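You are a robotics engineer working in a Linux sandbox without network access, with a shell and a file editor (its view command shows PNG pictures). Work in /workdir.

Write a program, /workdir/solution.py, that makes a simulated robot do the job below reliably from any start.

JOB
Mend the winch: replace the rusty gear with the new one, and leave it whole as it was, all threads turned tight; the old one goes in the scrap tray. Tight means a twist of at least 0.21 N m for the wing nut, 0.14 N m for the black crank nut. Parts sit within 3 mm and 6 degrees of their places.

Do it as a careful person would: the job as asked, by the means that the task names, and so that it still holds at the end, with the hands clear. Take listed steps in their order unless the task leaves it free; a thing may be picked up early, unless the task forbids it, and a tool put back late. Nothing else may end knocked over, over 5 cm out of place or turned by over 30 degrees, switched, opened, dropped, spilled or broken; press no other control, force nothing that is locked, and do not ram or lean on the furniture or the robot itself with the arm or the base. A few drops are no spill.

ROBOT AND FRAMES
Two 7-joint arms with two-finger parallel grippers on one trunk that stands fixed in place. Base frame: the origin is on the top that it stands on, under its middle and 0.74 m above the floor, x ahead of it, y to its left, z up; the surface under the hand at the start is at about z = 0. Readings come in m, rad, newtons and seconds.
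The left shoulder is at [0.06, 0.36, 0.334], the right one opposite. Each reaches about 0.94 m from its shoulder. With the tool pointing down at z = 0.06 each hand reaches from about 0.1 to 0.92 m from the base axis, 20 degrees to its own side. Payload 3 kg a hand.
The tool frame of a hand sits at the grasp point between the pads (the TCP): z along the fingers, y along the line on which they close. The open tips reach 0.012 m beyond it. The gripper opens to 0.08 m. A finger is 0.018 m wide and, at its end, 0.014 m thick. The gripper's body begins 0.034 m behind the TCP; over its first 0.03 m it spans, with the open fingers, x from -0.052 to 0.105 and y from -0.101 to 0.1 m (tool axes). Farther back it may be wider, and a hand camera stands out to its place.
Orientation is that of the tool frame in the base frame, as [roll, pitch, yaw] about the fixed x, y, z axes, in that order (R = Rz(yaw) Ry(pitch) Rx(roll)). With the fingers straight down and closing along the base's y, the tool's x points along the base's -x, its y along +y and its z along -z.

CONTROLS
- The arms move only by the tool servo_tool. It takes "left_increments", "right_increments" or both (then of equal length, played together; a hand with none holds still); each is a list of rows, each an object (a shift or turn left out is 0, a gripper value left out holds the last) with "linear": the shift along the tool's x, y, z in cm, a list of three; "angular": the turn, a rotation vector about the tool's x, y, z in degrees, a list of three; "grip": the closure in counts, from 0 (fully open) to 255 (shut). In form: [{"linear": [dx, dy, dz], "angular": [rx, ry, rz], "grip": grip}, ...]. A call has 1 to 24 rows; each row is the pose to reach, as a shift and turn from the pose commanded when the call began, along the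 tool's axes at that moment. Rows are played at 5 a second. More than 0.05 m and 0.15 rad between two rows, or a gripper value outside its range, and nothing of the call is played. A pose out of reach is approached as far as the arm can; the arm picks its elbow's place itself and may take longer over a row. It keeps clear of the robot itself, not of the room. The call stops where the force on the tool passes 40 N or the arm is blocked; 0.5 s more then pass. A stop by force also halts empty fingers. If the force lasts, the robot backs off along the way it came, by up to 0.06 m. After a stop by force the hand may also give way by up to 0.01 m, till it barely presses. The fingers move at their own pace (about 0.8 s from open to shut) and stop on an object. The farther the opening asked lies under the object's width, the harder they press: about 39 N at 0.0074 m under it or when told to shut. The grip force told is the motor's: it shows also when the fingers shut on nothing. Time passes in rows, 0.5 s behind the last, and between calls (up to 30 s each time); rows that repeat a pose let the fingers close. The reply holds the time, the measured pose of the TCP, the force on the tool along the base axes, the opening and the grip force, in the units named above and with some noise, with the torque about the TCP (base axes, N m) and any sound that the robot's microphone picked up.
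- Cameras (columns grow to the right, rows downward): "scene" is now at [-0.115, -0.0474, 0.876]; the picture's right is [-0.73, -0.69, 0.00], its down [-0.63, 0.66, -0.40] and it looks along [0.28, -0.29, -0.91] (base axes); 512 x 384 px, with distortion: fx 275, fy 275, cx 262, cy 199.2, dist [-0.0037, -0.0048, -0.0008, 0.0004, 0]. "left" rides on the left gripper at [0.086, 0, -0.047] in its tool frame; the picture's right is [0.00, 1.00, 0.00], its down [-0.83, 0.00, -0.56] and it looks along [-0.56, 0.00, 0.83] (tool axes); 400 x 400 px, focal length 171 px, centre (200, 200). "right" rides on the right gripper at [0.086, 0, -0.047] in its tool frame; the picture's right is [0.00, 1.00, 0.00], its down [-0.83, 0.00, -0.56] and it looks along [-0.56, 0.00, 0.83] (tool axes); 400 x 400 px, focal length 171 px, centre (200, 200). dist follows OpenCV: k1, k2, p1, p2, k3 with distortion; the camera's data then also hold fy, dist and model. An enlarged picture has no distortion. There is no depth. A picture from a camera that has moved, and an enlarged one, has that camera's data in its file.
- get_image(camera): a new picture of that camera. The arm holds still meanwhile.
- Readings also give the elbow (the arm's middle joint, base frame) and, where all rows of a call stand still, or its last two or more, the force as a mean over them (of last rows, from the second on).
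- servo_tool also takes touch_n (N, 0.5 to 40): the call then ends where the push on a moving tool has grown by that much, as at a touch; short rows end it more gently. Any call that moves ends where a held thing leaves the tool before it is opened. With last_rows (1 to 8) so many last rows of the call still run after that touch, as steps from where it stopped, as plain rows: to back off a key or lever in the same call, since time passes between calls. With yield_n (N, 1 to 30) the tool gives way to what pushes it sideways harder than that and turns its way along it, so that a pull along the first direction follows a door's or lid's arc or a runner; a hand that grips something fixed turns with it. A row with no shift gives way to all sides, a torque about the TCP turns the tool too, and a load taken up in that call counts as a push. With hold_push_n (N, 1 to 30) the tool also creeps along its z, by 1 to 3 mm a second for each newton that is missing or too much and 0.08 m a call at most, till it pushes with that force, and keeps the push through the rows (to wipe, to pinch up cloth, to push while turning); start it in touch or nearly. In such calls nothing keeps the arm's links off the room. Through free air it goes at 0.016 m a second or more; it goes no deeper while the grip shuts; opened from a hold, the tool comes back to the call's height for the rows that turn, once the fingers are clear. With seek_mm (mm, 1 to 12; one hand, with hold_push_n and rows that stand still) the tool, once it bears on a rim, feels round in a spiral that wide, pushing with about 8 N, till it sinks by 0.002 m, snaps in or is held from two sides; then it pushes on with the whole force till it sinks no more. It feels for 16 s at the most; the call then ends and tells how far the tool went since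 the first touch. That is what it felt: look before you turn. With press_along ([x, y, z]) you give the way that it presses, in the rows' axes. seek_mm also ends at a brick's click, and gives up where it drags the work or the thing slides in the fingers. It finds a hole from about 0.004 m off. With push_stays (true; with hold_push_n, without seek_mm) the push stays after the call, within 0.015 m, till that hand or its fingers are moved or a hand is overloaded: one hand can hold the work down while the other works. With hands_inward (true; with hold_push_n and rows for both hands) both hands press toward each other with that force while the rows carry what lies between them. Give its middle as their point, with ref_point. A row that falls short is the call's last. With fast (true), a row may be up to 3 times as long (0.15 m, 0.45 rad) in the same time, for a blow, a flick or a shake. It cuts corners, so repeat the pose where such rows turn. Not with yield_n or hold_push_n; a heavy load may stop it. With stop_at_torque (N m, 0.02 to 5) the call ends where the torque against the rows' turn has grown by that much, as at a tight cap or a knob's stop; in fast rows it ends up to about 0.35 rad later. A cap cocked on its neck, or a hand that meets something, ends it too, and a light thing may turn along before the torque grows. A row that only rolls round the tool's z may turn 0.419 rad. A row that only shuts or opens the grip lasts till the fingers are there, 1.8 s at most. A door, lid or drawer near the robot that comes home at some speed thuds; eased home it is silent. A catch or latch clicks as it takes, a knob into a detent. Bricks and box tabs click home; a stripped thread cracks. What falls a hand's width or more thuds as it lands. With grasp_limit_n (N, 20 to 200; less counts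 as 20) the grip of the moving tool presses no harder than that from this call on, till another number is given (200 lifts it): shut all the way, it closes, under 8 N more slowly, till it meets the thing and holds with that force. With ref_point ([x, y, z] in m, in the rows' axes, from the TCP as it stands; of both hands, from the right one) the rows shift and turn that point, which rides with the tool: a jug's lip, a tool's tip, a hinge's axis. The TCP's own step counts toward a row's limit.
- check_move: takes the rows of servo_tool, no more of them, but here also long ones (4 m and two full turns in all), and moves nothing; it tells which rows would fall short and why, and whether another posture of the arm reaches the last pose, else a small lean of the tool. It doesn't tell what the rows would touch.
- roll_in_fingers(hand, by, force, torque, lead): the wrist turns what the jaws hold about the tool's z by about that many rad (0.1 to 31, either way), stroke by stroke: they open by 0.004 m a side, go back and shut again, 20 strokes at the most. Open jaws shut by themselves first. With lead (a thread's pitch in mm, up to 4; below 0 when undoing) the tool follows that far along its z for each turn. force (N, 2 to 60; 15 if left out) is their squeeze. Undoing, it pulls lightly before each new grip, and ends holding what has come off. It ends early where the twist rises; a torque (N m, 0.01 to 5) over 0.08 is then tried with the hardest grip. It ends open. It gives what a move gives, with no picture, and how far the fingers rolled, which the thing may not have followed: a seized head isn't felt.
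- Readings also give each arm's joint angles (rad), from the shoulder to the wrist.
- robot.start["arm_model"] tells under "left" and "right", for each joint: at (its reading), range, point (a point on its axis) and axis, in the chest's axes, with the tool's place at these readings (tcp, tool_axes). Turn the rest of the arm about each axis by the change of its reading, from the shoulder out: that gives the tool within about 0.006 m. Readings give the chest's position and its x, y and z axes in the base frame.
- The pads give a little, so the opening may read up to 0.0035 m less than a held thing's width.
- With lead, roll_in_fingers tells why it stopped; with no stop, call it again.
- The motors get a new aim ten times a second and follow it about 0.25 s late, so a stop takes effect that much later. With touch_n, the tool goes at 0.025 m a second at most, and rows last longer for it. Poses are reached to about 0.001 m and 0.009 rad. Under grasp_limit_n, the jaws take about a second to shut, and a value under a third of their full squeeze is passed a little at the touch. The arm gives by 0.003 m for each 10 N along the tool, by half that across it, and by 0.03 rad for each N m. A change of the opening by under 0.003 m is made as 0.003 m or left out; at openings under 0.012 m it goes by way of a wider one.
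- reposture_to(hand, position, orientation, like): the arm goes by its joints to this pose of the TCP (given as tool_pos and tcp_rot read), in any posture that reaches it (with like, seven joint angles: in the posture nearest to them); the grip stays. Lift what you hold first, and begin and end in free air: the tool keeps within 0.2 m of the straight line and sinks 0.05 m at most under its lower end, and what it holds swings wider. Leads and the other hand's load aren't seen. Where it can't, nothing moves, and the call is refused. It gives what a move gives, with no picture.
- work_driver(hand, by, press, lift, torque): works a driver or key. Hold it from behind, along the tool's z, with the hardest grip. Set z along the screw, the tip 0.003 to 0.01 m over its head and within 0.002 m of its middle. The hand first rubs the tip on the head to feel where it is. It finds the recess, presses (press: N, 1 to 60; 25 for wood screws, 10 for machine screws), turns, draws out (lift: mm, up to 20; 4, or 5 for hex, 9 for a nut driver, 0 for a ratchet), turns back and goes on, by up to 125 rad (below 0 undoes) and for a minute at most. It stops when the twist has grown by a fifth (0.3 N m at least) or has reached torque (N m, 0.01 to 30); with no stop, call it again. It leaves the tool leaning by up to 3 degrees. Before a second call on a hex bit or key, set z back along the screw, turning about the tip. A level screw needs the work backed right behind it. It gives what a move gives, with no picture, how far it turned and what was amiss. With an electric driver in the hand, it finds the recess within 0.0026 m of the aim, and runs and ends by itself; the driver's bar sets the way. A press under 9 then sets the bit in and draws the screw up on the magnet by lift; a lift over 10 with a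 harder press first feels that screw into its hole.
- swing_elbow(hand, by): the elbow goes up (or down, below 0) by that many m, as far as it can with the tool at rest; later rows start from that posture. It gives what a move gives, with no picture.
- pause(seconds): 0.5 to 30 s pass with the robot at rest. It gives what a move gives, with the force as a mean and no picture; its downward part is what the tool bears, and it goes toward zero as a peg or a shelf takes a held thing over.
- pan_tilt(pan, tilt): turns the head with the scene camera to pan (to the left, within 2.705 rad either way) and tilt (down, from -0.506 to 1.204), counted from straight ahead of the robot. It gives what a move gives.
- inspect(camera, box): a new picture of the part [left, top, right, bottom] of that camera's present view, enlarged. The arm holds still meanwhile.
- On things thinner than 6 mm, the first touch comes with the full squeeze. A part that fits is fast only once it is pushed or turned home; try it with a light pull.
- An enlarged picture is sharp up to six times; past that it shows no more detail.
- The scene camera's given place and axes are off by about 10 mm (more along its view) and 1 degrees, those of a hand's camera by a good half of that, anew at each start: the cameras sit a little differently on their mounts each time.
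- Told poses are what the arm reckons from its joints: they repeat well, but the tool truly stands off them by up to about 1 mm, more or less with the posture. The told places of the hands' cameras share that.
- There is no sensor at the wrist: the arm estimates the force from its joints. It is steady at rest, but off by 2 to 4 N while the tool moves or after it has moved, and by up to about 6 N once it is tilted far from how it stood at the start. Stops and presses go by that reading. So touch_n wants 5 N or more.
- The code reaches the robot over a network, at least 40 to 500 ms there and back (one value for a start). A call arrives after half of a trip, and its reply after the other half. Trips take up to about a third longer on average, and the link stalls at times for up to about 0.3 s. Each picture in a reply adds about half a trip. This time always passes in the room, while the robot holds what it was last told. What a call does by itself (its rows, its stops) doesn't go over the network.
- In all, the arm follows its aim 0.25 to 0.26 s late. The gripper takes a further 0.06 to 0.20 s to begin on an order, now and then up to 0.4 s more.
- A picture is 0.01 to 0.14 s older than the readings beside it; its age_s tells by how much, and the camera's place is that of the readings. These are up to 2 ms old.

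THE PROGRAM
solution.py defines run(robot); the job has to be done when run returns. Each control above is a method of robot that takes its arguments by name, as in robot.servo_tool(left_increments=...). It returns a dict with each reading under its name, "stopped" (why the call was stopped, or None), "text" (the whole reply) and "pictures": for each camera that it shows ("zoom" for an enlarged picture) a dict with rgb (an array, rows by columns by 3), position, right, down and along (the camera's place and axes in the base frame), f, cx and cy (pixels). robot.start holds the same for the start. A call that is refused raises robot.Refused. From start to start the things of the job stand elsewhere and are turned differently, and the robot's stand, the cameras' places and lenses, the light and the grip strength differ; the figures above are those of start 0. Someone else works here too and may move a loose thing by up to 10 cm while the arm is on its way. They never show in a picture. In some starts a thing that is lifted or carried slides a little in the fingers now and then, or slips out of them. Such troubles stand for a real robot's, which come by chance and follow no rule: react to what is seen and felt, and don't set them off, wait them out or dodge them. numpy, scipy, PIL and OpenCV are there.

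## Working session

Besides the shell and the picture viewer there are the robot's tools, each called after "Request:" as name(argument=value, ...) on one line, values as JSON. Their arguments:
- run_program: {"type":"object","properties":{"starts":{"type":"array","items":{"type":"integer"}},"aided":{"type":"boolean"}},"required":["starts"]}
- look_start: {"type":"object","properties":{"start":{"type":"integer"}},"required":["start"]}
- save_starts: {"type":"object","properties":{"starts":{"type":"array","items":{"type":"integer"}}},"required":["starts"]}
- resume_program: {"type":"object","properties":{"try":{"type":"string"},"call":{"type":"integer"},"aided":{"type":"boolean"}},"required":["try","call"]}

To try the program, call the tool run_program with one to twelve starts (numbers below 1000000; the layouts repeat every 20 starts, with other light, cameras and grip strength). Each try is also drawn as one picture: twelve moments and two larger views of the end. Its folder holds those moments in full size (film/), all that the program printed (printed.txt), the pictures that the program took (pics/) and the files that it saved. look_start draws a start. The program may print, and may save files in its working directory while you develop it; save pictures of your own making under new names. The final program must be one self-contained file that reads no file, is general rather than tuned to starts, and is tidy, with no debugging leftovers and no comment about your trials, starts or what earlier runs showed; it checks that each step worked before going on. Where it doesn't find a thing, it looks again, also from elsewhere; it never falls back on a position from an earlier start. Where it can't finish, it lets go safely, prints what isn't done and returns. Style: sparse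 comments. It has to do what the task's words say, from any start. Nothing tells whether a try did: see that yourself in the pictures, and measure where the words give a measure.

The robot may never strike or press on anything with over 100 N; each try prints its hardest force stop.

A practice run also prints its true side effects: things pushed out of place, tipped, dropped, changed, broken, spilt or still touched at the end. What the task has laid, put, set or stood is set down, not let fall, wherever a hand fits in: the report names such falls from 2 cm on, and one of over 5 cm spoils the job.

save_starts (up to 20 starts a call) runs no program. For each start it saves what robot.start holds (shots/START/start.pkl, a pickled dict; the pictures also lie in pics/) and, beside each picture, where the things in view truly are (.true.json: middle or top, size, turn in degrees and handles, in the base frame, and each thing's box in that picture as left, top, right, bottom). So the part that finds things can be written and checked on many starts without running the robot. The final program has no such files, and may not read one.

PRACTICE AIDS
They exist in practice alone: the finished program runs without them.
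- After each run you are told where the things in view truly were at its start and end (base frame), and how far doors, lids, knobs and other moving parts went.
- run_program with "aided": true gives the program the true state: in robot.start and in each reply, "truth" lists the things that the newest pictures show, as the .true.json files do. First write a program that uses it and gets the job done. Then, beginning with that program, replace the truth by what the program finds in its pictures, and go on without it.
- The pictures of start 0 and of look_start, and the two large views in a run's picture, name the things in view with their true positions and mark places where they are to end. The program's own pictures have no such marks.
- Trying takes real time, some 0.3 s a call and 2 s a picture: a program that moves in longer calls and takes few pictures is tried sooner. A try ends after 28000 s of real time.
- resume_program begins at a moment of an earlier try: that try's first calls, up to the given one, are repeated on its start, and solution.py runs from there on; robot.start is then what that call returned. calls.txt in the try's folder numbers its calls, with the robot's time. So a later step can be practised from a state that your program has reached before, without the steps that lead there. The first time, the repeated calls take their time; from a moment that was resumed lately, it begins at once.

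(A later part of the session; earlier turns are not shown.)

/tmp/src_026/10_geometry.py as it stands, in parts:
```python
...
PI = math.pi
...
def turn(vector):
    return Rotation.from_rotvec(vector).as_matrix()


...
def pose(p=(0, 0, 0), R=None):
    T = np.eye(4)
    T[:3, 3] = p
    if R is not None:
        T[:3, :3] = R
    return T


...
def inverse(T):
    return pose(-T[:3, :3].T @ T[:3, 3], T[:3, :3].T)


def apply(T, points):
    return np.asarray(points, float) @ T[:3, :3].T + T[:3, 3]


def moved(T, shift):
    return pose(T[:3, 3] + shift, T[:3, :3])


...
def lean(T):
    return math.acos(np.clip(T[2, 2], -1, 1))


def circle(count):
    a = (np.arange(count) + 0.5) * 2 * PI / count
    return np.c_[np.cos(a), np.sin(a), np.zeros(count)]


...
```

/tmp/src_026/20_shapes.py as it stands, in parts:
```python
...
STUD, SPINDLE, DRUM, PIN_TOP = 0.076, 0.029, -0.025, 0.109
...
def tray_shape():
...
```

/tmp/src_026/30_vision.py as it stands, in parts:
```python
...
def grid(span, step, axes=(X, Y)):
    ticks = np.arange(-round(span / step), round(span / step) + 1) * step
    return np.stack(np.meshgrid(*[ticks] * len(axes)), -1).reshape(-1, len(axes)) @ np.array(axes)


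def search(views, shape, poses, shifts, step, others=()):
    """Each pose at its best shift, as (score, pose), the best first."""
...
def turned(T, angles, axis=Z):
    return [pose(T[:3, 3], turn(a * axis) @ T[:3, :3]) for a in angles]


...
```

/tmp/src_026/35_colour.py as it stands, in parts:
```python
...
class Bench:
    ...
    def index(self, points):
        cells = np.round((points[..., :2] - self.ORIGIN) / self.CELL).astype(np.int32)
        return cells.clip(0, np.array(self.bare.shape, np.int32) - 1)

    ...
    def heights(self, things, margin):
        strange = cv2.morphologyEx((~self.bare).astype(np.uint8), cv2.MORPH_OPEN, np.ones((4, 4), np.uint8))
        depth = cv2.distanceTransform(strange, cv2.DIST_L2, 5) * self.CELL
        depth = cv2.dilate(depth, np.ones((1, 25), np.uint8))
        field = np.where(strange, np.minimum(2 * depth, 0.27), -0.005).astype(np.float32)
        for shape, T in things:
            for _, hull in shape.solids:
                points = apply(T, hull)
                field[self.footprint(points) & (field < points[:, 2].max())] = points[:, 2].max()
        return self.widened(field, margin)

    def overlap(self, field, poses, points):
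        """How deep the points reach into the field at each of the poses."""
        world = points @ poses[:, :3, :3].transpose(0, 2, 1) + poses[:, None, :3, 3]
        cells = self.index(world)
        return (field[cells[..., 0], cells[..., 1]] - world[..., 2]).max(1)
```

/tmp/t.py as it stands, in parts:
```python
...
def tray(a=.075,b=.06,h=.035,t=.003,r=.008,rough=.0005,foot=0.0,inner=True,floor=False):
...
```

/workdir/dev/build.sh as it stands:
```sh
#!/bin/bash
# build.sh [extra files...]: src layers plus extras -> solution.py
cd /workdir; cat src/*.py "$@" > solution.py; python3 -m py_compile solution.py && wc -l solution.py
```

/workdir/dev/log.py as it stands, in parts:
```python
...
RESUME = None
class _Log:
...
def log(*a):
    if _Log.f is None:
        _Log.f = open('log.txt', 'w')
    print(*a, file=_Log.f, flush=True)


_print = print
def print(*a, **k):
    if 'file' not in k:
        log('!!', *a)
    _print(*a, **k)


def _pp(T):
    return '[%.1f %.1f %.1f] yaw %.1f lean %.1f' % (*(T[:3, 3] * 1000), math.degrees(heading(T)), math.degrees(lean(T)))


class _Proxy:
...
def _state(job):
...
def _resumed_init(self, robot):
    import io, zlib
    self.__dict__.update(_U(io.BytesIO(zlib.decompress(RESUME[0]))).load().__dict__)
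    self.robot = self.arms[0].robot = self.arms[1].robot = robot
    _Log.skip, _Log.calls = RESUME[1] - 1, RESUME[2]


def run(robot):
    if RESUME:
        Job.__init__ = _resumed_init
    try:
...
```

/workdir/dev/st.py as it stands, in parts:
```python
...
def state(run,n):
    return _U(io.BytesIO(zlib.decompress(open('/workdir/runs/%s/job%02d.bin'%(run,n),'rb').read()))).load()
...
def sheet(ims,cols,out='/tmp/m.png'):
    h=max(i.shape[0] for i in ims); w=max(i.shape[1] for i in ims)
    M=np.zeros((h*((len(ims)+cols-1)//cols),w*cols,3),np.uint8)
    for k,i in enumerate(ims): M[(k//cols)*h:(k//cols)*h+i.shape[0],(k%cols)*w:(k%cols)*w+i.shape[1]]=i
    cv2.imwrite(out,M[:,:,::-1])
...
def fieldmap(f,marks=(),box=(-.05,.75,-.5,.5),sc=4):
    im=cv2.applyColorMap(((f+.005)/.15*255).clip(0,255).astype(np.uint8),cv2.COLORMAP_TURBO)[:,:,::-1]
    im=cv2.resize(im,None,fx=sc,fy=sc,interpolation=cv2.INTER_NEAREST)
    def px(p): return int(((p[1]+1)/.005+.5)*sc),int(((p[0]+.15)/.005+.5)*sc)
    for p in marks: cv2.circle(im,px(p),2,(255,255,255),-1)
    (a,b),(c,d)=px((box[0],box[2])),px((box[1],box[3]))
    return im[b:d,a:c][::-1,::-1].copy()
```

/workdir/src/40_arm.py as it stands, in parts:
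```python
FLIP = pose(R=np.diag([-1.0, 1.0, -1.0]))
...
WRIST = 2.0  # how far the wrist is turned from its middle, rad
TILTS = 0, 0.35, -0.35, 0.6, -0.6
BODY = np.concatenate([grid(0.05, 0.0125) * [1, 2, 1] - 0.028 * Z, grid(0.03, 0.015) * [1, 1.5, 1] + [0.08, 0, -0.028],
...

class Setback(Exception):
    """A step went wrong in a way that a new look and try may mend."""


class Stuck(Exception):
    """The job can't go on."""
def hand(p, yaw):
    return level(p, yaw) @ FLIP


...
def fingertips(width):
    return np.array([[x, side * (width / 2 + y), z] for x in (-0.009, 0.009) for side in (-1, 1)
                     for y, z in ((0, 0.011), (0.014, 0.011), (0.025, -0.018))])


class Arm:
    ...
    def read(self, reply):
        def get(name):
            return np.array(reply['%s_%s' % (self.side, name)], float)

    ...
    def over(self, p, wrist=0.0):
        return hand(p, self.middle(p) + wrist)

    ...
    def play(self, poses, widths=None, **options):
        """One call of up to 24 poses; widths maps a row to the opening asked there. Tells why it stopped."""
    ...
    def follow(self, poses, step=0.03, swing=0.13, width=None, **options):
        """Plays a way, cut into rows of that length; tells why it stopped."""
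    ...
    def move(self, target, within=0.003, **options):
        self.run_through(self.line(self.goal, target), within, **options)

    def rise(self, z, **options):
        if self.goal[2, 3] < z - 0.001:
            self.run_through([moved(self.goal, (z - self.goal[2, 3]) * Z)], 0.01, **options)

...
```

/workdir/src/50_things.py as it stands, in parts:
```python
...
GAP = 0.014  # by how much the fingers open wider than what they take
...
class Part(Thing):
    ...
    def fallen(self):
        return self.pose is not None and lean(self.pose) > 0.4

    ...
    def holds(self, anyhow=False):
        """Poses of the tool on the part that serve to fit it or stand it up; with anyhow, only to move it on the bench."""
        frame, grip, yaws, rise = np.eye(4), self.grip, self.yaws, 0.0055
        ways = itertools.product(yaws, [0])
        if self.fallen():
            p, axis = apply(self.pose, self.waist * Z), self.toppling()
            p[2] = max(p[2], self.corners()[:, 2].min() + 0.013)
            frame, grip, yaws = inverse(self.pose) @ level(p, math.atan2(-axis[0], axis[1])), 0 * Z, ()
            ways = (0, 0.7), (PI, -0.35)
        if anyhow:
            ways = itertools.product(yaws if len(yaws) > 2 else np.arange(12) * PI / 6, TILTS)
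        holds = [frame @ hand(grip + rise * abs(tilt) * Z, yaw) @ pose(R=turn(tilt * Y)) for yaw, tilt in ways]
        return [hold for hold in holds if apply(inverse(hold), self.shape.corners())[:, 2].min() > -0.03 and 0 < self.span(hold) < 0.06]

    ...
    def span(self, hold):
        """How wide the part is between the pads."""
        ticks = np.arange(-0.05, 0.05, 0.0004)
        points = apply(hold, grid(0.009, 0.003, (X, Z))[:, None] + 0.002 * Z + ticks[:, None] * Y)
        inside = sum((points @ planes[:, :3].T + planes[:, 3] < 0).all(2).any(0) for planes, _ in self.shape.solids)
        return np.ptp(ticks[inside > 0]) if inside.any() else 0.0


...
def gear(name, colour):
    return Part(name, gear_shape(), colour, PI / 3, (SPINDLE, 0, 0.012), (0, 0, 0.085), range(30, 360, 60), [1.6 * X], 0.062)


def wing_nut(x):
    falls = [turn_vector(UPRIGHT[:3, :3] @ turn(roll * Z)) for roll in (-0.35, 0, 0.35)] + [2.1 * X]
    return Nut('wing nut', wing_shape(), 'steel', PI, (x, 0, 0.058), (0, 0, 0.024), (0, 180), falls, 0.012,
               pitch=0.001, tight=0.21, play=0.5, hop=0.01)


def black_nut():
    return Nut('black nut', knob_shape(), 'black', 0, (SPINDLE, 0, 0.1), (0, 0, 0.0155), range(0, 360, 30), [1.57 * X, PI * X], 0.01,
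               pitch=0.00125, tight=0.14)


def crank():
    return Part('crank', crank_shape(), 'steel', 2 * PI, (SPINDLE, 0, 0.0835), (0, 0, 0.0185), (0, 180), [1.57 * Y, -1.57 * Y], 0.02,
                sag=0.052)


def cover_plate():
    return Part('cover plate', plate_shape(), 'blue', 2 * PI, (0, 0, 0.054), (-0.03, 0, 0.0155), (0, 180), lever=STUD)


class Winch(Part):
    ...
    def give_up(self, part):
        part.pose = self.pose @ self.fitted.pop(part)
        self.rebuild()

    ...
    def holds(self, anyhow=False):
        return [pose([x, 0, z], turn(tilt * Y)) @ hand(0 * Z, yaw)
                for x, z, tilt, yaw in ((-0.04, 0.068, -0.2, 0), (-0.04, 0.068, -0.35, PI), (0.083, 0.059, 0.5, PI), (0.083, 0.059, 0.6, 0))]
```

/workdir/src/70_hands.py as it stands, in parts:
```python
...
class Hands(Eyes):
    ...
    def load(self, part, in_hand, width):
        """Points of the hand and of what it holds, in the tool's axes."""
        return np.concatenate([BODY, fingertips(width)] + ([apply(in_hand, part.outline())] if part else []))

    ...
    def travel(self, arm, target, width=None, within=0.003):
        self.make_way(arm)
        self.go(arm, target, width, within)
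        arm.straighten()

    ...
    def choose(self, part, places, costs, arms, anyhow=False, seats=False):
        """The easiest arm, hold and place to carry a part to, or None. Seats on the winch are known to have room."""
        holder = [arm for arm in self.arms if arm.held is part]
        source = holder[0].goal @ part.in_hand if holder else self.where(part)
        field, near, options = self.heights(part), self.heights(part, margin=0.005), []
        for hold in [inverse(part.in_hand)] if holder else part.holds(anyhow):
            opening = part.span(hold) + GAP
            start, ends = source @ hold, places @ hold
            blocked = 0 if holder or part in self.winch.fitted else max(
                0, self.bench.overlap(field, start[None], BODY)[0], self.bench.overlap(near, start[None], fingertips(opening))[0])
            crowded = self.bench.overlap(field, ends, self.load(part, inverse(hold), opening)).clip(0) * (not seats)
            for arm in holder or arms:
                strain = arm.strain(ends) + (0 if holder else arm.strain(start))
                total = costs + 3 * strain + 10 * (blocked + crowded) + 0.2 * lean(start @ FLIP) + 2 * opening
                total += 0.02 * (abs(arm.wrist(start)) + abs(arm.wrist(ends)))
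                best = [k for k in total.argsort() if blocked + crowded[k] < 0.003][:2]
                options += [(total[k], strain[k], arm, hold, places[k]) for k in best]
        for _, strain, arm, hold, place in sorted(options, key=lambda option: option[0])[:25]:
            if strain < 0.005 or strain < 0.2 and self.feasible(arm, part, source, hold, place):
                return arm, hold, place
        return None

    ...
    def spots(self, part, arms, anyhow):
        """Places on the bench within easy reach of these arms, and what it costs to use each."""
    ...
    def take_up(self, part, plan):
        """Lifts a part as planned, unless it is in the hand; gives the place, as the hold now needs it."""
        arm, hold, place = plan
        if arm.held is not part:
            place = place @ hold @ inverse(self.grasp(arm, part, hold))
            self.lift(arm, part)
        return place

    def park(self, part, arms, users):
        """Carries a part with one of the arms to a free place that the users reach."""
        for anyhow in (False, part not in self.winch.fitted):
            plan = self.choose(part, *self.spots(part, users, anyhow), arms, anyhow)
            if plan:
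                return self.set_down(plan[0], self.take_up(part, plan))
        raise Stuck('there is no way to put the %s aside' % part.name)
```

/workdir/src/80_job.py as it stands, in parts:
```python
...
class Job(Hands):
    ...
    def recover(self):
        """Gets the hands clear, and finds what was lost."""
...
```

View /tmp/m.png

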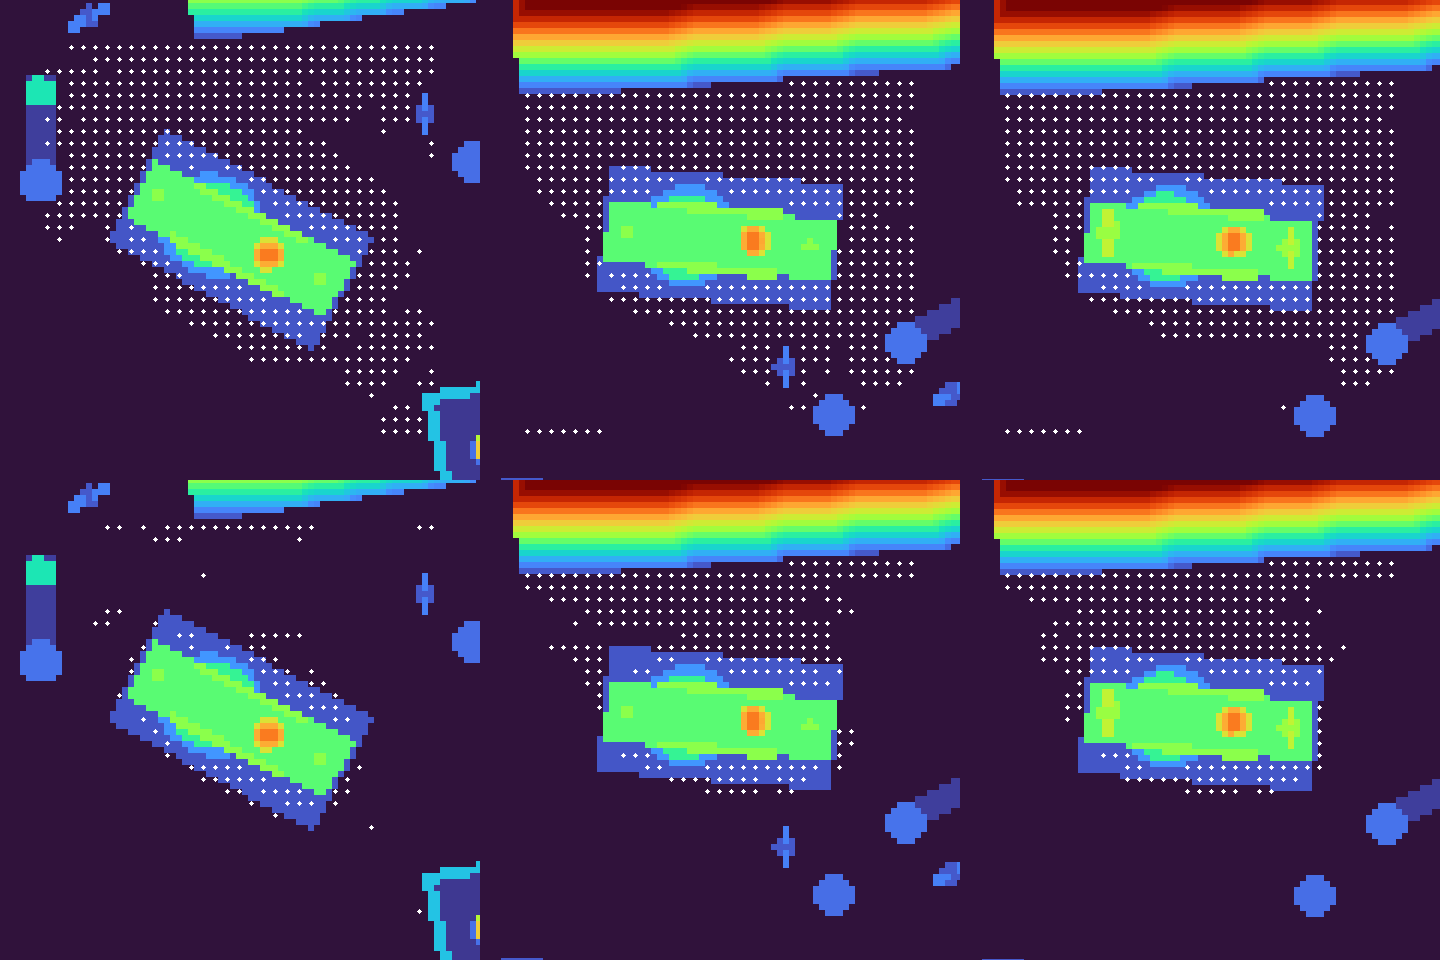

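```bash
cd /workdir; grep "^== step" runs/026_start105/log.txt; sed -n '1,3p;268,272p' runs/026_start105/calls.txt | cut -c1-150
cat > dev/resume.py <<'E'
"""resume.py run step [extras...]: builds a solution that goes on from that step; prints the call to resume at."""
import sys, re, subprocess
run, step = sys.argv[1], int(sys.argv[2])
call = int(re.search(r'== step %d .*after call (\d+)' % step, open('/workdir/runs/%s/log.txt' % run).read())[1])
open('/tmp/resume_tail.py', 'w').write('\nRESUME = (%r, %d, %d)\n' % (open('/workdir/runs/%s/job%02d.bin' % (run, step), 'rb').read(), step, call))
subprocess.run(['/workdir/dev/build.sh', 'dev/log.py', '/tmp/resume_tail.py'] + sys.argv[3:])
print('resume', run, 'call', call)
E
python3 - <<'E'
p='/workdir/dev/log.py'; s=open(p).read()
s=s.replace('''    _Log.skip, _Log.calls = RESUME[1] - 1, RESUME[2]
''','''    _Log.skip, _Log.calls = RESUME[1] - 1, RESUME[2]
    self.tray.shape = tray_shape()
    for a, b in zip([self.old, self.new] + self.stack, [gear('rusty gear', 'rust'), gear('new gear', 'gold'), cover_plate(), wing_nut(-STUD), wing_nut(STUD), crank(), black_nut()]):
        a.__dict__.update({k: v for k, v in b.__dict__.items() if k not in ('pose', 'lost', 'seat', 'in_hand', 'undone')})
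    _Log.job = self
''')
open(p,'w').write(s)
E
cat > dev/x_hull.py <<'E'

def run(robot):
    Job.__init__ = _resumed_init
    job = Job(_Proxy(robot))
    arm, winch = job.arm, job.winch
    pin = apply(winch.pose, [SPINDLE, 0, PIN_TOP])
    job.travel(arm, arm.over(pin + 0.05 * Z), 0.03)
    # the fingers go to the side of the winch
    for x, y in [(x, y) for y in (0, 0.05, 0.09) for x in (-0.055, -0.045, -0.035, -0.025, 0.025, 0.035, 0.045, 0.06, 0.08, 0.1)] + [(0, 0.06), (0, 0.08), (0, 0.095), (0, 0.105), (0.08, 0.025), (0.08, -0.025), (0.08, 0.035), (0.06, 0.025), (0.112, 0)]:
        if y > 0.04 and x > 0.07:
            continue
        options = []
        for wrist in np.linspace(-1.9, 1.9, 20):
            R = arm.over(pin, wrist)[:3, :3]
            T = pose(pin - R @ [x, y, -0.075], R)
            options.append((job.bench.overlap(job.heights(margin=0.005), T[None], fingertips(0.03))[0] + 0.005 * abs(wrist - arm.wrist(arm.goal)), T))
        depth, T = min(options, key=lambda o: o[0])
        low = moved(T, max(0, job.bench.overlap(job.heights(margin=0.005), T[None], fingertips(0.03))[0] + 0.004) * Z)
        arm.move(moved(T, 0.095 * Z))
        arm.move(moved(T, 0.047 * Z))
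        stopped = arm.follow([low], 0.005, touch_n=5)
        _print('%3.0f %3.0f: %s %.1f' % (x * 1000, y * 1000, 'touch' if stopped else 'free to', -1000 * apply(inverse(arm.at), pin)[2]))
        arm.rise(T[2, 3] + 0.095)
E
python3 dev/resume.py 026_start105 10 dev/x_hull.py
```

```text
== step 1 survey after call 0
== step 2 make_room after call 23
== step 3 outer after call 23
== step 4 take_off black nut after call 33
== step 5 take_off crank after call 81
== step 6 take_off wing nut after call 98
== step 7 take_off wing nut after call 160
== step 8 take_off cover plate after call 225
== step 9 scrap after call 248
== step 10 put_on new gear after call 269
== step 11 put_on cover plate after call 290
== step 12 screw_on wing nut after call 316
== step 13 screw_on wing nut after call 381
== step 14 put_on crank after call 438
== step 15 screw_on black nut after call 468
== step 16 put_back after call 532
== step 17 make_way after call 532
1 3.8 s servo_tool
2 4.6 s servo_tool
3 6.2 s servo_tool
268 547.4 s pause
269 547.5 s inspect
270 548.5 s servo_tool
271 550.9 s servo_tool
272 551.9 s pause
1896 solution.py
resume 026_start105 call 269
```

```bash
cd /workdir; sed -i 's|options.append((job.bench.overlap(job.heights(margin=0.005), T\[None\], fingertips(0.03))\[0\] + |options.append((job.bench.overlap(job.heights(margin=0.005), T[None], fingertips(0.03))[0] + 5 * max(0, job.bench.overlap(job.heights(winch), T[None], BODY)[0]) + 5 * arm.strain(T) + |' dev/x_hull.py; python3 dev/resume.py 026_start105 10 dev/x_hull.py
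```

```text
1896 solution.py
resume 026_start105 call 269
```

Request:
resume_program(try="026_start105", call=269, aided=true)

```text
start 105: the program ran to its end; ended at 774 s after 147 calls; force stops 2, the hardest at 40 N; side effects: none; picture: runs/027_start105/film.png
truly, at the start (base frame, m): winch frame middle [0.337, 0.196, 0.055], turned -95.0 degrees; new gear middle [0.358, 0.058, 0.044], turned 88.0 degrees; winch cover plate middle [0.337, 0.196, 0.06], turned -95.0 degrees; winch crank middle [0.37, 0.164, 0.106], turned -95.0 degrees; wing nut middle [0.343, 0.272, 0.067], turned -95.0 degrees; black crank nut middle [0.334, 0.167, 0.108], turned -95.0 degrees; winch scrap top [0.291, -0.176, 0.004], turned -85.0 degrees; leaflet middle [0.557, 0.156, 0.133], turned -86.0 degrees; oil can middle [0.63, 0.58, 0.093], turned -75.0 degrees
truly, at the end (base frame, m): winch frame middle [0.337, 0.195, 0.055], turned -95.0 degrees; new gear middle [0.358, 0.058, 0.044], turned 88.0 degrees; winch cover plate middle [0.51, -0.179, 0.006], turned -120.0 degrees; winch crank middle [0.268, 0.01, 0.024], turned -150.0 degrees; wing nut middle [0.23, 0.141, 0.01], turned -180.0 degrees; wing nut middle [0.209, 0.0, 0.01], turned -60.0 degrees; black crank nut middle [0.191, 0.101, 0.008], turned 34.0 degrees; rusty gear middle [0.306, -0.176, 0.048], turned -115.0 degrees; winch scrap top [0.291, -0.176, 0.004], turned -85.0 degrees; leaflet middle [0.557, 0.156, 0.133], turned -86.0 degrees; scrap tray middle [0.291, -0.176, 0.018], turned -85.0 degrees; oil can middle [0.63, 0.58, 0.093], turned -75.0 degrees
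-55   0: touch 45.1
-45   0: touch 44.4
-35   0: free to 42.5
-25   0: free to 75.2
 25   0: free to 41.8
 35   0: touch 37.6
 45   0: free to 70.4
 60   0: touch 74.8
 80   0: touch 57.5
100   0: touch 52.0
-55  50: free to 75.6
-45  50: free to 74.7
-35  50: free to 42.2
-25  50: free to 42.0
 25  50: free to 76.2
 35  50: free to 75.7
 45  50: free to 75.3
 60  50: free to 75.5
-55  90: free to 75.2
-45  90: free to 75.4
-35  90: free to 41.9
-25  90: free to 42.5
 25  90: free to 42.3
 35  90: free to 42.1
 45  90: free to 39.8
 60  90: free to 42.1
  0  60: touch 33.7
  0  80: touch 33.8
  0  95: touch 34.0
  0 105: free to 42.5
 80  25: free to 74.4
 80 -25: free to 74.6
 80  35: free to 74.6
 60  25: free to 74.5
112   0: free to 74.9
```

```bash
cd /workdir; grep -B1 -A1 "STOP" runs/027_start105/log.txt | grep -v "^--" | grep -v "  T " | cut -c1-210 | sed 's/servo_tool //' | head -50
```

```text
  #273 right=2 t556 [279.6 168.4 80.3] yaw -1.2 lean 0.1 f[-1.  2.  1.] tq 0.08 w 30.4 q3 0.05 q7 1.23
  #274 right=10 touch=5 t558 [278.8 168.5 63.8] yaw -1.2 lean 0.1 f[-2.  1.  0.] tq -0.04 w 30.4 q3 0.05 q7 1.24 STOP row 6 (right hand): touch; line
  #277 right=2 t561 [288.9 168.1 81.6] yaw -1.2 lean 0.1 f[-2. -2.  2.] tq 0.02 w 30.4 q3 0.05 q7 1.22
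  #278 right=10 touch=5 t562 [289.8 168.4 64.5] yaw -1.3 lean 0.2 f[-1. -2.  2.] tq 0.02 w 30.4 q3 0.05 q7 1.22 STOP row 5 (right hand): the force on the tool passed its limit at 40 N (the readings a
  #279 right=3 t564 [289.2 168.1 128.6] yaw -1.2 lean 0.1 f[ 1. -0. -0.] tq 0.09 w 30.4 q3 0.06 q7 1.21
  #294 right=2 t590 [353.7 196.1 80.4] yaw 55.9 lean 0.2 f[-0. -0.  1.] tq 0.09 w 30.4 q3 0.20 q7 0.23
  #295 right=3 touch=5 t592 [353.5 195.5 71.3] yaw 55.9 lean 0.3 f[-0. -1.  1.] tq 0.13 w 30.4 q3 0.20 q7 0.23 STOP row 3 (right hand): touch; line
  #296 right=2 t592 [353.7 195.0 128.4] yaw 55.9 lean 0.2 f[ 0.  0. -0.] tq -0.02 w 30.4 q3 0.23 q7 0.21
  #302 right=2 t603 [275.0 176.4 81.1] yaw 170.5 lean 0.4 f[-0.  1.  0.] tq 0.00 w 30.4 q3 0.57 q7 -1.44
  #303 right=10 touch=5 t606 [275.2 176.4 34.6] yaw 170.5 lean 0.4 f[-1. -1.  1.] tq 0.05 w 30.4 q3 0.48 q7 -1.40 STOP row 10 (right hand): touch; line
  #304 right=4 t607 [275.0 176.0 128.7] yaw 170.4 lean 0.4 f[-1.  2.  0.] tq -0.02 w 30.4 q3 0.63 q7 -1.50
  #306 right=2 t609 [255.1 179.8 80.7] yaw 170.5 lean 0.4 f[ 1. -0.  0.] tq -0.01 w 30.4 q3 0.56 q7 -1.41
  #307 right=10 touch=5 t611 [255.7 179.5 52.1] yaw 170.5 lean 0.4 f[ 0.  0. -0.] tq 0.03 w 30.4 q3 0.52 q7 -1.38 STOP row 8 (right hand): touch; line
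  #308 right=3 t612 [255.2 179.4 128.7] yaw 170.5 lean 0.4 f[-0.  2. -1.] tq 0.02 w 30.4 q3 0.64 q7 -1.46
  #310 right=2 t615 [236.5 143.3 80.7] yaw -166.3 lean 0.1 f[0. 2. 1.] tq 0.06 w 30.4 q3 0.65 q7 -1.74
  #311 right=10 touch=5 t617 [235.8 143.7 57.0] yaw -166.4 lean 0.1 f[-0.  1.  1.] tq 0.11 w 30.4 q3 0.60 q7 -1.70 STOP row 7 (right hand): touch; line
  #312 right=3 t618 [236.7 142.7 128.4] yaw -166.4 lean 0.2 f[ 0.  0. -1.] tq 0.00 w 30.4 q3 0.76 q7 -1.82
  #382 right=2 t728 [343.2 226.3 80.6] yaw 170.4 lean 0.4 f[-0. -1.  1.] tq 0.03 w 30.4 q3 0.65 q7 -1.47
  #383 right=3 touch=5 t729 [343.9 226.2 75.1] yaw 170.4 lean 0.4 f[0. 1. 2.] tq 0.11 w 30.4 q3 0.64 q7 -1.47 STOP row 3 (right hand): touch; line
  #384 right=2 t730 [344.5 226.0 129.4] yaw 170.4 lean 0.3 f[-0.  0. -0.] tq 0.04 w 30.4 q3 0.70 q7 -1.51
  #386 right=2 t732 [315.3 244.8 81.3] yaw -166.6 lean 0.3 f[-1.  1.  2.] tq 0.17 w 30.4 q3 0.71 q7 -1.79
  #387 right=3 touch=5 t733 [315.5 244.0 74.8] yaw -166.6 lean 0.4 f[-2. -1.  2.] tq -0.05 w 30.4 q3 0.70 q7 -1.79 STOP row 3 (right hand): the force on the tool passed its limit at 40 N (the reading
  #388 right=2 t734 [315.8 244.1 129.0] yaw -166.6 lean 0.4 f[-1.  0. -0.] tq 0.02 w 30.4 q3 0.76 q7 -1.82
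  #390 right=2 t736 [312.2 259.1 81.3] yaw -166.6 lean 0.4 f[1. 1. 2.] tq 0.13 w 30.4 q3 0.70 q7 -1.79
  #391 right=3 touch=5 t738 [311.8 259.2 74.5] yaw -166.6 lean 0.4 f[-0. -0.  1.] tq 0.05 w 30.4 q3 0.69 q7 -1.79 STOP row 3 (right hand): touch; line
  #392 right=2 t738 [312.4 258.3 129.0] yaw -166.6 lean 0.2 f[1. 1. 0.] tq 0.13 w 30.4 q3 0.75 q7 -1.82
```

View /workdir/runs/027_start105/film.png

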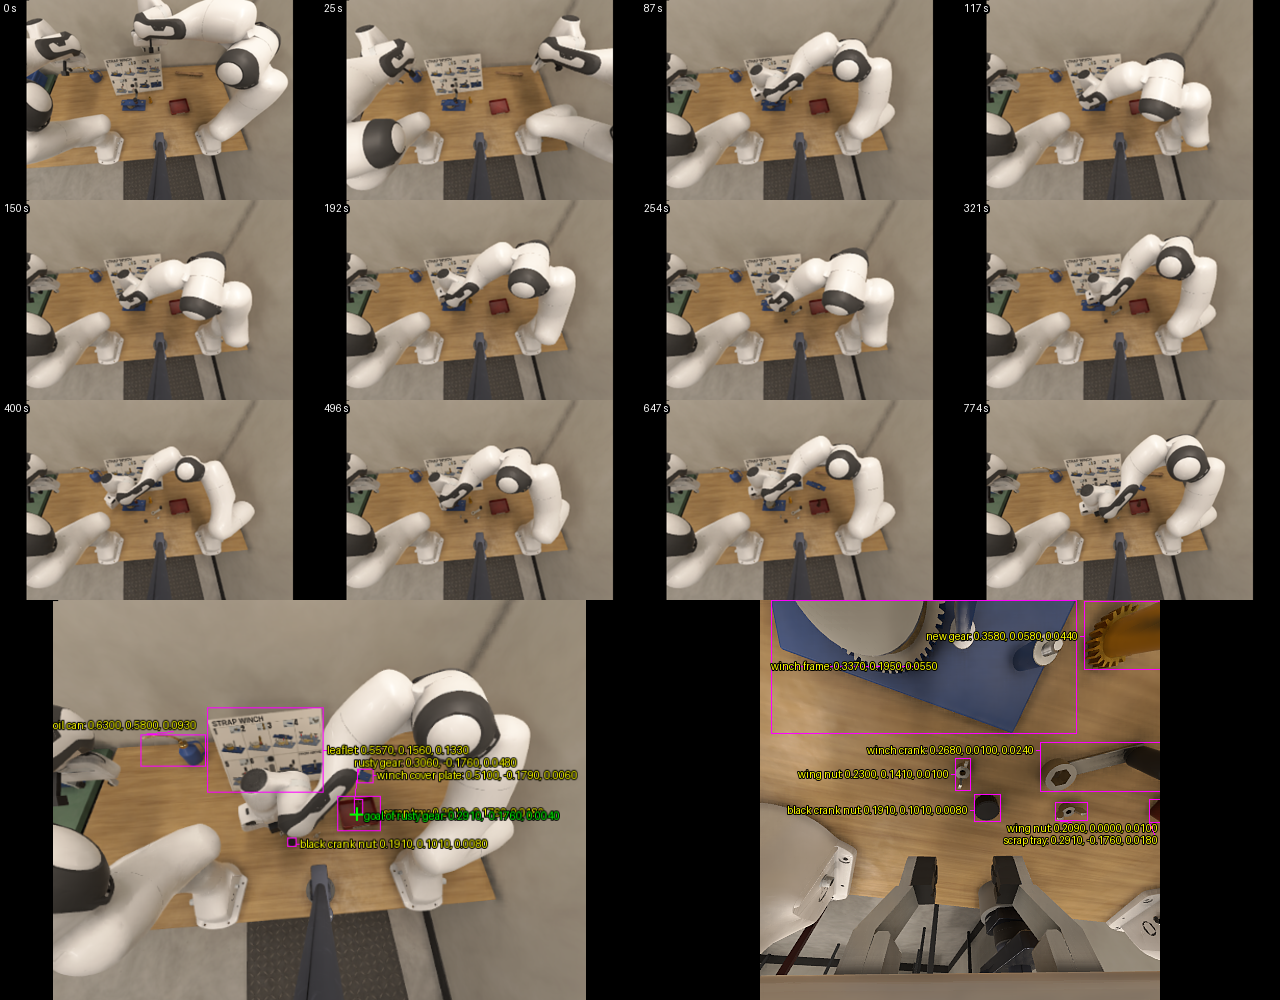

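```bash
cd /workdir; python3 - <<'E'
def sub(p,a,b):
    s=open(p).read(); assert s.count(a)==1,(p,a,s.count(a)); open(p,'w').write(s.replace(a,b))
A,T,E,H,J=('src/%s.py'%n for n in ('40_arm','50_things','60_eyes','70_hands','80_job'))
s=open(A).read()
old=s[s.index('BODY = '):s.index('class Setback')]
sub(A,old,'''# Points on the hand's underside in the tool's axes: its bar, the pieces before and behind that, the camera and the wrist.
BODY = np.array([[x, y, z] for xs, half, z in (((-0.022, 0, 0.022), 0.1, -0.031), ((-0.033, 0.033), 0.1, -0.075), ((-0.053, -0.038), 0.04, -0.042),
                                               ((0.05,), 0.025, -0.065), ((0.07, 0.088, 0.106), 0.025, -0.048))
                 for x in xs for y in np.linspace(-half, half, round(half / 0.00625) + 1)]
                + [*0.065 * circle(12) - 0.13 * Z, *0.075 * circle(12) - 0.2 * Z, *0.075 * circle(12) - 0.28 * Z])


''')
E
cat > /tmp/t6.py <<'E'
exec(open('/workdir/dev/st.py').read())
ims=[]; print(len(BODY))
for run,step in (('026_start116',12),('026_start105',12),('026_start105',14)):
  job=state(run,step)
  for name,ny,tilts,m,z0 in (('now',12,TILTS,.015,.013),('fine',12,(0,.3,-.3,.6,-.5),.005,.014)):
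    F=job.heights(margin=m); N=job.heights(margin=.005); N0=job.heights(margin=0); B=BODY
    H=np.array([hand((z0+.0055*abs(t))*Z,y)@pose(R=turn(t*Y)) for y in np.arange(ny)*2*PI/ny for t in tilts])
    ok=[];bad=[]
    for d in grid(.16,.01):
        p=job.winch.pose[:3,3]+d; i=job.bench.index(p); h=N[i[0],i[1]]
        if h>.012: continue
        P=H.copy(); P[:,:3,3]+=p+max(N0[i[0],i[1]],0)*Z
        b=np.maximum(job.bench.overlap(F,P,B),job.bench.overlap(N if m>.01 else N0,P,fingertips(.02+.014)))
        (ok if b.min()<.003 else bad).append(p)
    print(run,step,name,len(ok),len(bad))
    c=job.winch.pose[:3,3]
    ims.append(fieldmap(N0,bad,(c[0]-.2,c[0]+.2,c[1]-.2,c[1]+.2),5))
sheet(ims[::2]+ims[1::2],3)
E
python3 /tmp/t6.py
```

```text
155
026_start116 12 now 677 243
026_start116 12 fine 844 76
026_start105 12 now 462 336
026_start105 12 fine 611 187
026_start105 14 now 480 328
026_start105 14 fine 620 188
```

View /tmp/m.png

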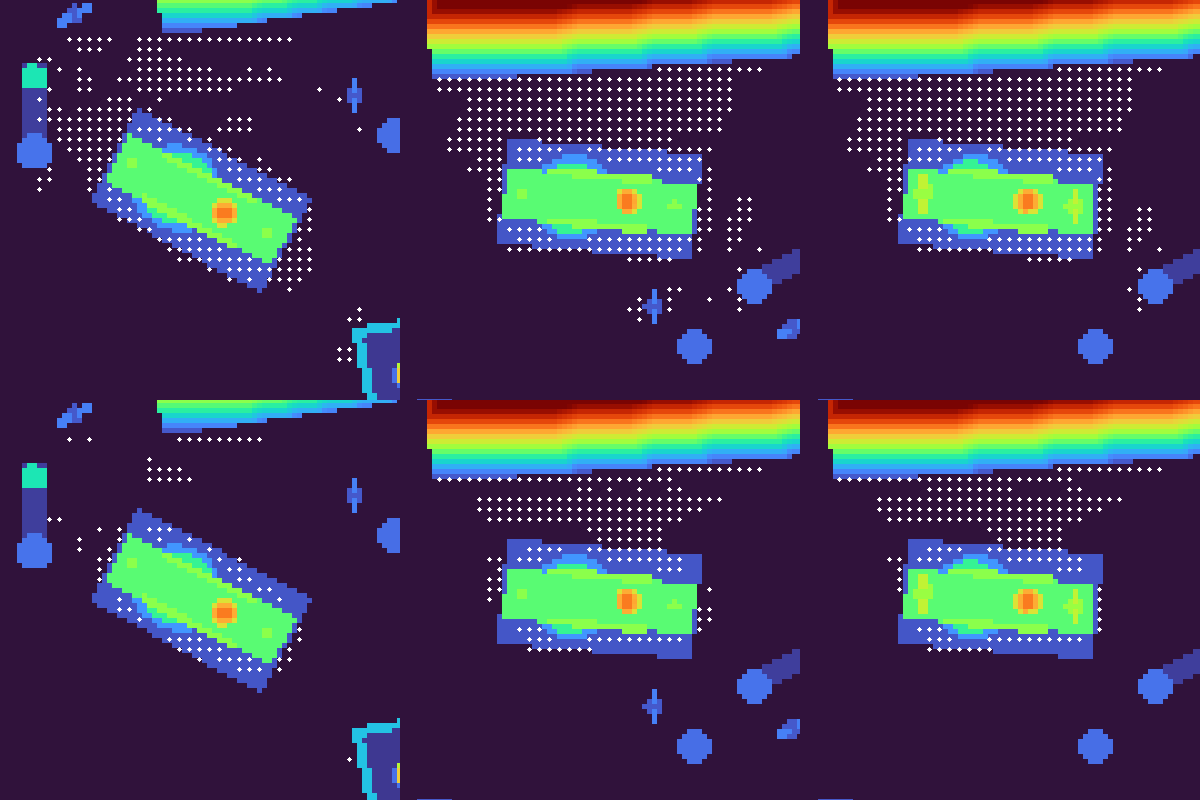

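```bash
cd /workdir; python3 - <<'E'
def sub(p,a,b):
    s=open(p).read(); assert s.count(a)==1,(p,a,s.count(a)); open(p,'w').write(s.replace(a,b))
A,T,E,H,J=('src/%s.py'%n for n in ('40_arm','50_things','60_eyes','70_hands','80_job'))
sub(A,'TILTS = 0, 0.35, -0.35, 0.6, -0.6','TILTS = 0, 0.33, -0.33, 0.6, -0.55')
sub(T,'''        frame, grip, yaws, rise = np.eye(4), self.grip, self.yaws, 0.0055
''','''        frame, grip, yaws = np.eye(4), self.grip, self.yaws
''')
sub(T,'''min() + 0.013)''','''min() + 0.0115)''')
sub(T,'''ways = (0, 0.7), (PI, -0.35)''','''ways = (0, 0.78), (PI, -0.5)''')
sub(T,'''        holds = [frame @ hand(grip + rise * abs(tilt) * Z, yaw) @ pose(R=turn(tilt * Y)) for yaw, tilt in ways]
''','''        holds = [frame @ hand(grip + (0.009 * math.sin(abs(tilt)) + 0.011 * (math.cos(tilt) - 1)) * Z, yaw) @ pose(R=turn(tilt * Y))
                 for yaw, tilt in ways]
''')
s=open(H).read()
old=s[s.index("        field, near, options = self.heights(part)"):s.index("        for _, strain, arm, hold, place in sorted(")]
sub(H,old,'''        fields, options = [self.heights(part, margin=margin) for margin in (0.015, 0.005, 0)], []
        for hold in [inverse(part.in_hand)] if holder else part.holds(anyhow):
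            opening = part.span(hold) + GAP
            start, ends = source @ hold, places @ hold
            cramped, blocked = (not holder and part not in self.winch.fitted and max(
                0, self.bench.overlap(wide, start[None], BODY)[0], self.bench.overlap(near, start[None], fingertips(opening))[0])
                for wide, near in zip(fields, fields[1:]))
            if blocked > 0.003:
                continue
            crowded = self.bench.overlap(fields[0], ends, self.load(part, inverse(hold), opening)).clip(0) * (not seats)
            for arm in holder or arms:
                strain = arm.strain(ends) + (0 if holder else arm.strain(start))
                total = costs + 3 * (strain + cramped) + 10 * (blocked + crowded) + 0.2 * lean(start @ FLIP) + 2 * opening
                total += 0.02 * (abs(arm.wrist(start)) + abs(arm.wrist(ends)))
                options += [(total[k], strain[k], arm, hold, places[k]) for k in total.argsort()[np.sort(total) < np.inf][:0]]
                best = [k for k in total.argsort() if crowded[k] < 0.003][:2]
                options += [(total[k], strain[k], arm, hold, places[k]) for k in best]
''')
sub(H,'''                options += [(total[k], strain[k], arm, hold, places[k]) for k in total.argsort()[np.sort(total) < np.inf][:0]]
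''','')
E
python3 /tmp/t4.py 2>&1 | cut -c1-200
cat > dev/x_drop.py <<'E'

def truth_of(job, part):
    r = job.robot._r.get_image(camera='scene')
    ts = [t for t in r.get('truth', []) if 'centre' in t and t['name'].split()[-1] == part.name.split()[-1] and part.name.split()[0] in t['name']]
    _Log.calls += 1
    return ' & '.join('%s y%s t%s' % (t['centre'], t['yaw'], t['tilt']) for t in ts)


def drop(job, part, height, tilt, where):
    arm = job.arm
    plan = job.choose(part, *job.spots(part, [arm], False), [arm])
    job.take_up(part, plan)
    hold = inverse(part.in_hand)
    a = arm.over(np.array([*where, 0]) + (hold[2, 3] + height) * Z, np.clip(arm.wrist(arm.goal), -1, 1)) @ pose(R=turn(tilt * Y))
    job.travel(arm, moved(a, 0.03 * Y))
    part, arm.held = arm.held, None
    arm.play([moved(a, k * 0.015 * Y) for k in (2, 2, 1, 0, -1)], {1: arm.width + 0.008})
    part.pose, part.lost = arm.at @ part.in_hand, True


def mend(job, part):
    job.recover()
    for _ in range(5):
        log('   now', _pp(part.pose))
        places = np.array([job.winch.pose @ s for s in turned(part.seat, np.arange(0, 6, part.period or 1))])
        plan = not part.fallen() and job.choose(part, places, np.zeros(len(places)), [job.arm], seats=True)
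        if plan:
            return
        job.park(part, job.arms, [job.arm])
    raise Stuck('no good')


def run(robot):
    Job.__init__ = _resumed_init
    job = Job(_Proxy(robot))
    for k, (name, height, tilt, where) in enumerate(TESTS):
        part = eval('job.' + name)
        log('== step', k + 1, name)
        _Log.step = k + 1
        open('job%02d.bin' % _Log.step, 'wb').write(_state(job))
        if part.lost or part.fallen():
            continue
        try:
            drop(job, part, height, tilt, where)
            for attempt in range(5):
                try:
                    mend(job, part)
                    break
                except (Setback, job.robot.Refused) as e:
                    print('setback', e)
            print(k + 1, name, 'ok', _pp(part.pose))
        except (Stuck, Setback) as e:
            print(k + 1, name, 'FAILED', e)
            job.give_up()
        except Exception:
            print(_tb.format_exc()[-700:])
            return
E
cat > /tmp/tests.py <<'E'
TESTS = [('wings[0]', .04, .5, (.36, -.03)), ('knob', .06, .5, (.37, -.04)), ('new', .03, .4, (.38, -.03)), ('crank', .05, .5, (.40, -.02)),
         ('wings[1]', .07, -.4, (.28, .03)), ('plate', .06, .3, (.47, -.13))]
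E
python3 dev/resume.py 026_start105 10 dev/x_drop.py /tmp/tests.py
```

```text
[415.8 157.5 7.4] yaw 39.3 lean 89.1 [ 0.3462 -0.9381  0.0154] [0.9363 0.3512 0.    ] [305.7 74.7 0.0] yaw -117.3 lean 0.0
[419.9 146.3 14.7] yaw -69.4 lean 44.7 z [-0.247   0.6585 -0.7109] x [-0.2496  0.6656  0.7033] 0.030399999999999816
     [0.1 0.0 0.0] yaw 39.6 lean 0.3 [-2.4 6.6 12.1] yaw -69.4 lean 44.4 -0.02777299358659606
     [-1.3 3.2 1.8] yaw 39.5 lean 14.3 [-2.7 6.8 15.3] yaw -69.4 lean 30.1 0.0036667850276373634
     [-2.3 6.0 3.6] yaw 39.5 lean 28.6 [-2.5 6.3 17.6] yaw -69.4 lean 15.8 0.034923342710441924
[419.9 146.3 14.5] yaw 110.6 lean 28.6 z [-0.1684  0.4489 -0.8776] x [ 0.3082 -0.8217 -0.4794] 0.030799999999999814
     [0.1 0.0 0.0] yaw 39.6 lean 0.3 [-2.4 6.4 12.1] yaw 110.6 lean 60.5 -0.013268944182643978
     [-1.3 3.2 1.8] yaw 39.5 lean 14.3 [-2.6 6.6 15.3] yaw 110.6 lean 46.1 0.006138034402322154
     [-2.3 6.0 3.6] yaw 39.5 lean 28.6 [-2.5 6.2 17.5] yaw 110.6 lean 31.8 0.025208141739043698
2 None 0.14105868339538574
60 ('left', '[419.9 146.3 13.8] yaw -9.4 lean 18.9', np.float64(0.02479999999999985), '[490.9 231.1 7.4] yaw 9.3 lean 89.1', '[488.8 219.2 13.8] yaw -39.4 lean 18.9') 0.43120765686035156
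new gear 6 30
  fall [1.6 0.  0. ] 22
      [400.0 -18.5 14.9] yaw -90.0 lean 44.7 span 20.8 body 7.5 tips 0.8 [(0, 47, 17, 48), (14, 33, 47, 50), (29, 18, 74, 49)]
      [400.0 -18.5 14.7] yaw 90.0 lean 28.6 span 20.8 body 6.0 tips 0.8 [(0, 63, 34, 49), (14, 49, 52, 50), (29, 34, 67, 48)]
crank 2 40
  fall [0.   1.57 0.  ] 41
      [397.0 -34.9 18.4] yaw 0.0 lean 44.7 span 30.4 body 11.0 tips 4.2 [(0, 45, -22, 6), (14, 31, 11, 10), (29, 17, 42, 13)]
      [397.0 -34.9 18.2] yaw 180.0 lean 28.6 span 30.4 body 9.5 tips 4.2 [(0, 61, -6, 7), (14, 47, 14, 10), (29, 33, 33, 12)]
  fall [-0.   -1.57 -0.  ] 42
      [403.0 -34.9 18.4] yaw 180.0 lean 44.7 span 30.4 body 11.0 tips 4.2 [(0, 45, -22, 6), (14, 31, 11, 10), (29, 17, 42, 13)]
      [403.0 -34.9 18.2] yaw -0.0 lean 28.6 span 30.4 body 9.5 tips 4.2 [(0, 61, -6, 7), (14, 47, 14, 10), (29, 33, 33, 12)]
black nut 12 60
  fall [1.57 0.   0.  ] 60
      [400.0 -2.6 17.7] yaw -90.0 lean 44.7 span 28.8 body 10.3 tips 3.5 [(0, 45, -32, -4), (14, 31, 1, 0), (29, 17, 33, 4)]
      [400.0 -2.6 17.5] yaw 90.0 lean 28.6 span 28.8 body 8.8 tips 3.5 [(0, 61, -16, -3), (14, 47, 4, 0), (29, 33, 24, 3)]
  fall [3.14 0.   0.  ] 60
      [400.0 -0.0 14.6] yaw -90.0 lean 44.7 span 28.8 body 7.2 tips 0.5 [(88, 47, -30, 0), (103, 33, 1, 3), (117, 18, 32, 6)]
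      [400.0 -0.0 14.5] yaw 90.0 lean 28.6 span 28.8 body 5.8 tips 0.5 [(88, 63, -14, 2), (103, 49, 5, 3), (117, 34, 24, 5)]
cover plate 2 22
wing nut 2 44
  fall [ 1.55  0.27 -0.27] 60
      [400.0 -2.6 14.6] yaw -90.0 lean 44.7 span 30.4 body 7.2 tips 0.5 [(0, 45, -30, -2), (14, 31, 2, 1), (29, 17, 33, 4)]
      [400.0 -2.6 14.5] yaw 90.0 lean 28.6 span 30.8 body 5.8 tips 0.5 [(0, 61, -14, -1), (14, 47, 5, 1), (29, 33, 24, 3)]
  fall [1.57 0.   0.  ] 60
      [400.0 -2.6 14.6] yaw -90.0 lean 44.7 span 32.8 body 7.2 tips 0.5 [(0, 45, -30, -2), (14, 31, 2, 1), (29, 17, 33, 4)]
      [400.0 -2.6 14.5] yaw 90.0 lean 28.6 span 32.0 body 5.8 tips 0.5 [(0, 61, -14, -1), (14, 47, 5, 1), (29, 33, 24, 3)]
  fall [ 1.55 -0.27  0.27] 60
      [400.0 -2.6 14.6] yaw -90.0 lean 44.7 span 30.4 body 7.2 tips 0.5 [(0, 45, -30, -2), (14, 31, 2, 1), (29, 17, 33, 4)]
      [400.0 -2.6 14.5] yaw 90.0 lean 28.6 span 30.8 body 5.8 tips 0.5 [(0, 61, -14, -1), (14, 47, 5, 1), (29, 33, 24, 3)]
  fall [2.1 0.  0. ] 60
      [400.0 -3.7 14.6] yaw -90.0 lean 44.7 span 32.0 body 7.2 tips 0.5 [(29, 47, -31, 0), (43, 33, -1, 2), (57, 18, 29, 4)]
      [400.0 -3.7 14.5] yaw 90.0 lean 28.6 span 32.8 body 5.8 tips 0.5 [(29, 63, -14, 1), (43, 49, 4, 2), (57, 34, 22, 3)]
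1939 solution.py
resume 026_start105 call 269
```

```bash
cd /workdir; sed -i 's/0.27), -0.005)/0.27), -0.0005)/' src/35_colour.py; sed -i 's/if crowded\[k\] < 0.003\]/if crowded[k] < 0.001]/' src/70_hands.py; python3 dev/resume.py 026_start105 10 dev/x_drop.py /tmp/tests.py
```

```text
1939 solution.py
resume 026_start105 call 269
```

Request:
resume_program(try="026_start105", call=269, aided=true)

```text
start 105: the program ran to its end; ended at 1340 s after 591 calls; force stops 2, the hardest at 46 N; side effects: none; picture: runs/028_start105/film.png
truly, at the start (base frame, m): winch frame middle [0.337, 0.196, 0.055], turned -95.0 degrees; new gear middle [0.358, 0.058, 0.044], turned 88.0 degrees; winch cover plate middle [0.337, 0.196, 0.06], turned -95.0 degrees; winch crank middle [0.37, 0.164, 0.106], turned -95.0 degrees; wing nut middle [0.343, 0.272, 0.067], turned -95.0 degrees; black crank nut middle [0.334, 0.167, 0.108], turned -95.0 degrees; winch scrap top [0.291, -0.176, 0.004], turned -85.0 degrees; leaflet middle [0.557, 0.156, 0.133], turned -86.0 degrees; oil can middle [0.63, 0.58, 0.093], turned -75.0 degrees
truly, at the end (base frame, m): winch frame middle [0.337, 0.196, 0.055], turned -95.0 degrees; new gear middle [0.381, 0.019, 0.012], turned -4.0 degrees; winch cover plate middle [0.439, -0.138, 0.013], turned -114.0 degrees; winch crank middle [0.449, 0.012, 0.024], turned -148.0 degrees; wing nut middle [0.49, -0.103, 0.007], turned -127.0 degrees; wing nut middle [0.257, 0.11, 0.01], turned 114.0 degrees; black crank nut middle [0.311, -0.028, 0.015], turned 91.0 degrees; rusty gear middle [0.306, -0.176, 0.048], turned -115.0 degrees; winch scrap top [0.291, -0.176, 0.004], turned -85.0 degrees; scrap tray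 middle [0.291, -0.176, 0.018], turned -85.0 degrees; wire brush middle [0.62, -0.32, 0.02], turned -98.0 degrees; leaflet middle [0.559, 0.16, 0.133], turned -85.0 degrees; oil can middle [0.63, 0.58, 0.093], turned -75.0 degrees
setback the fingers came down on something beside the wing nut
setback the fingers came down on something beside the wing nut
setback the wing nut met something before it stood
1 wings[0] FAILED no good
setback the black nut is not where it was
setback the fingers came down on something beside the black nut
setback the fingers came down on something beside the black nut
setback the fingers came down on something beside the black nut
setback the fingers came down on something beside the black nut
2 knob ok [315.9 -30.3 14.6] yaw -82.8 lean 94.0
3 new FAILED the new gear is not where it was
setback the crank is not where it was
4 crank FAILED the crank is lost
setback the right arm met something on its way
setback the right arm met something on its way
setback the right arm met something on its way
setback the right arm met something on its way
setback the right arm met something on its way
5 wings[1] ok [328.1 136.3 9.0] yaw 97.2 lean 0.0
6 plate FAILED there is no way to put the cover plate aside
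```

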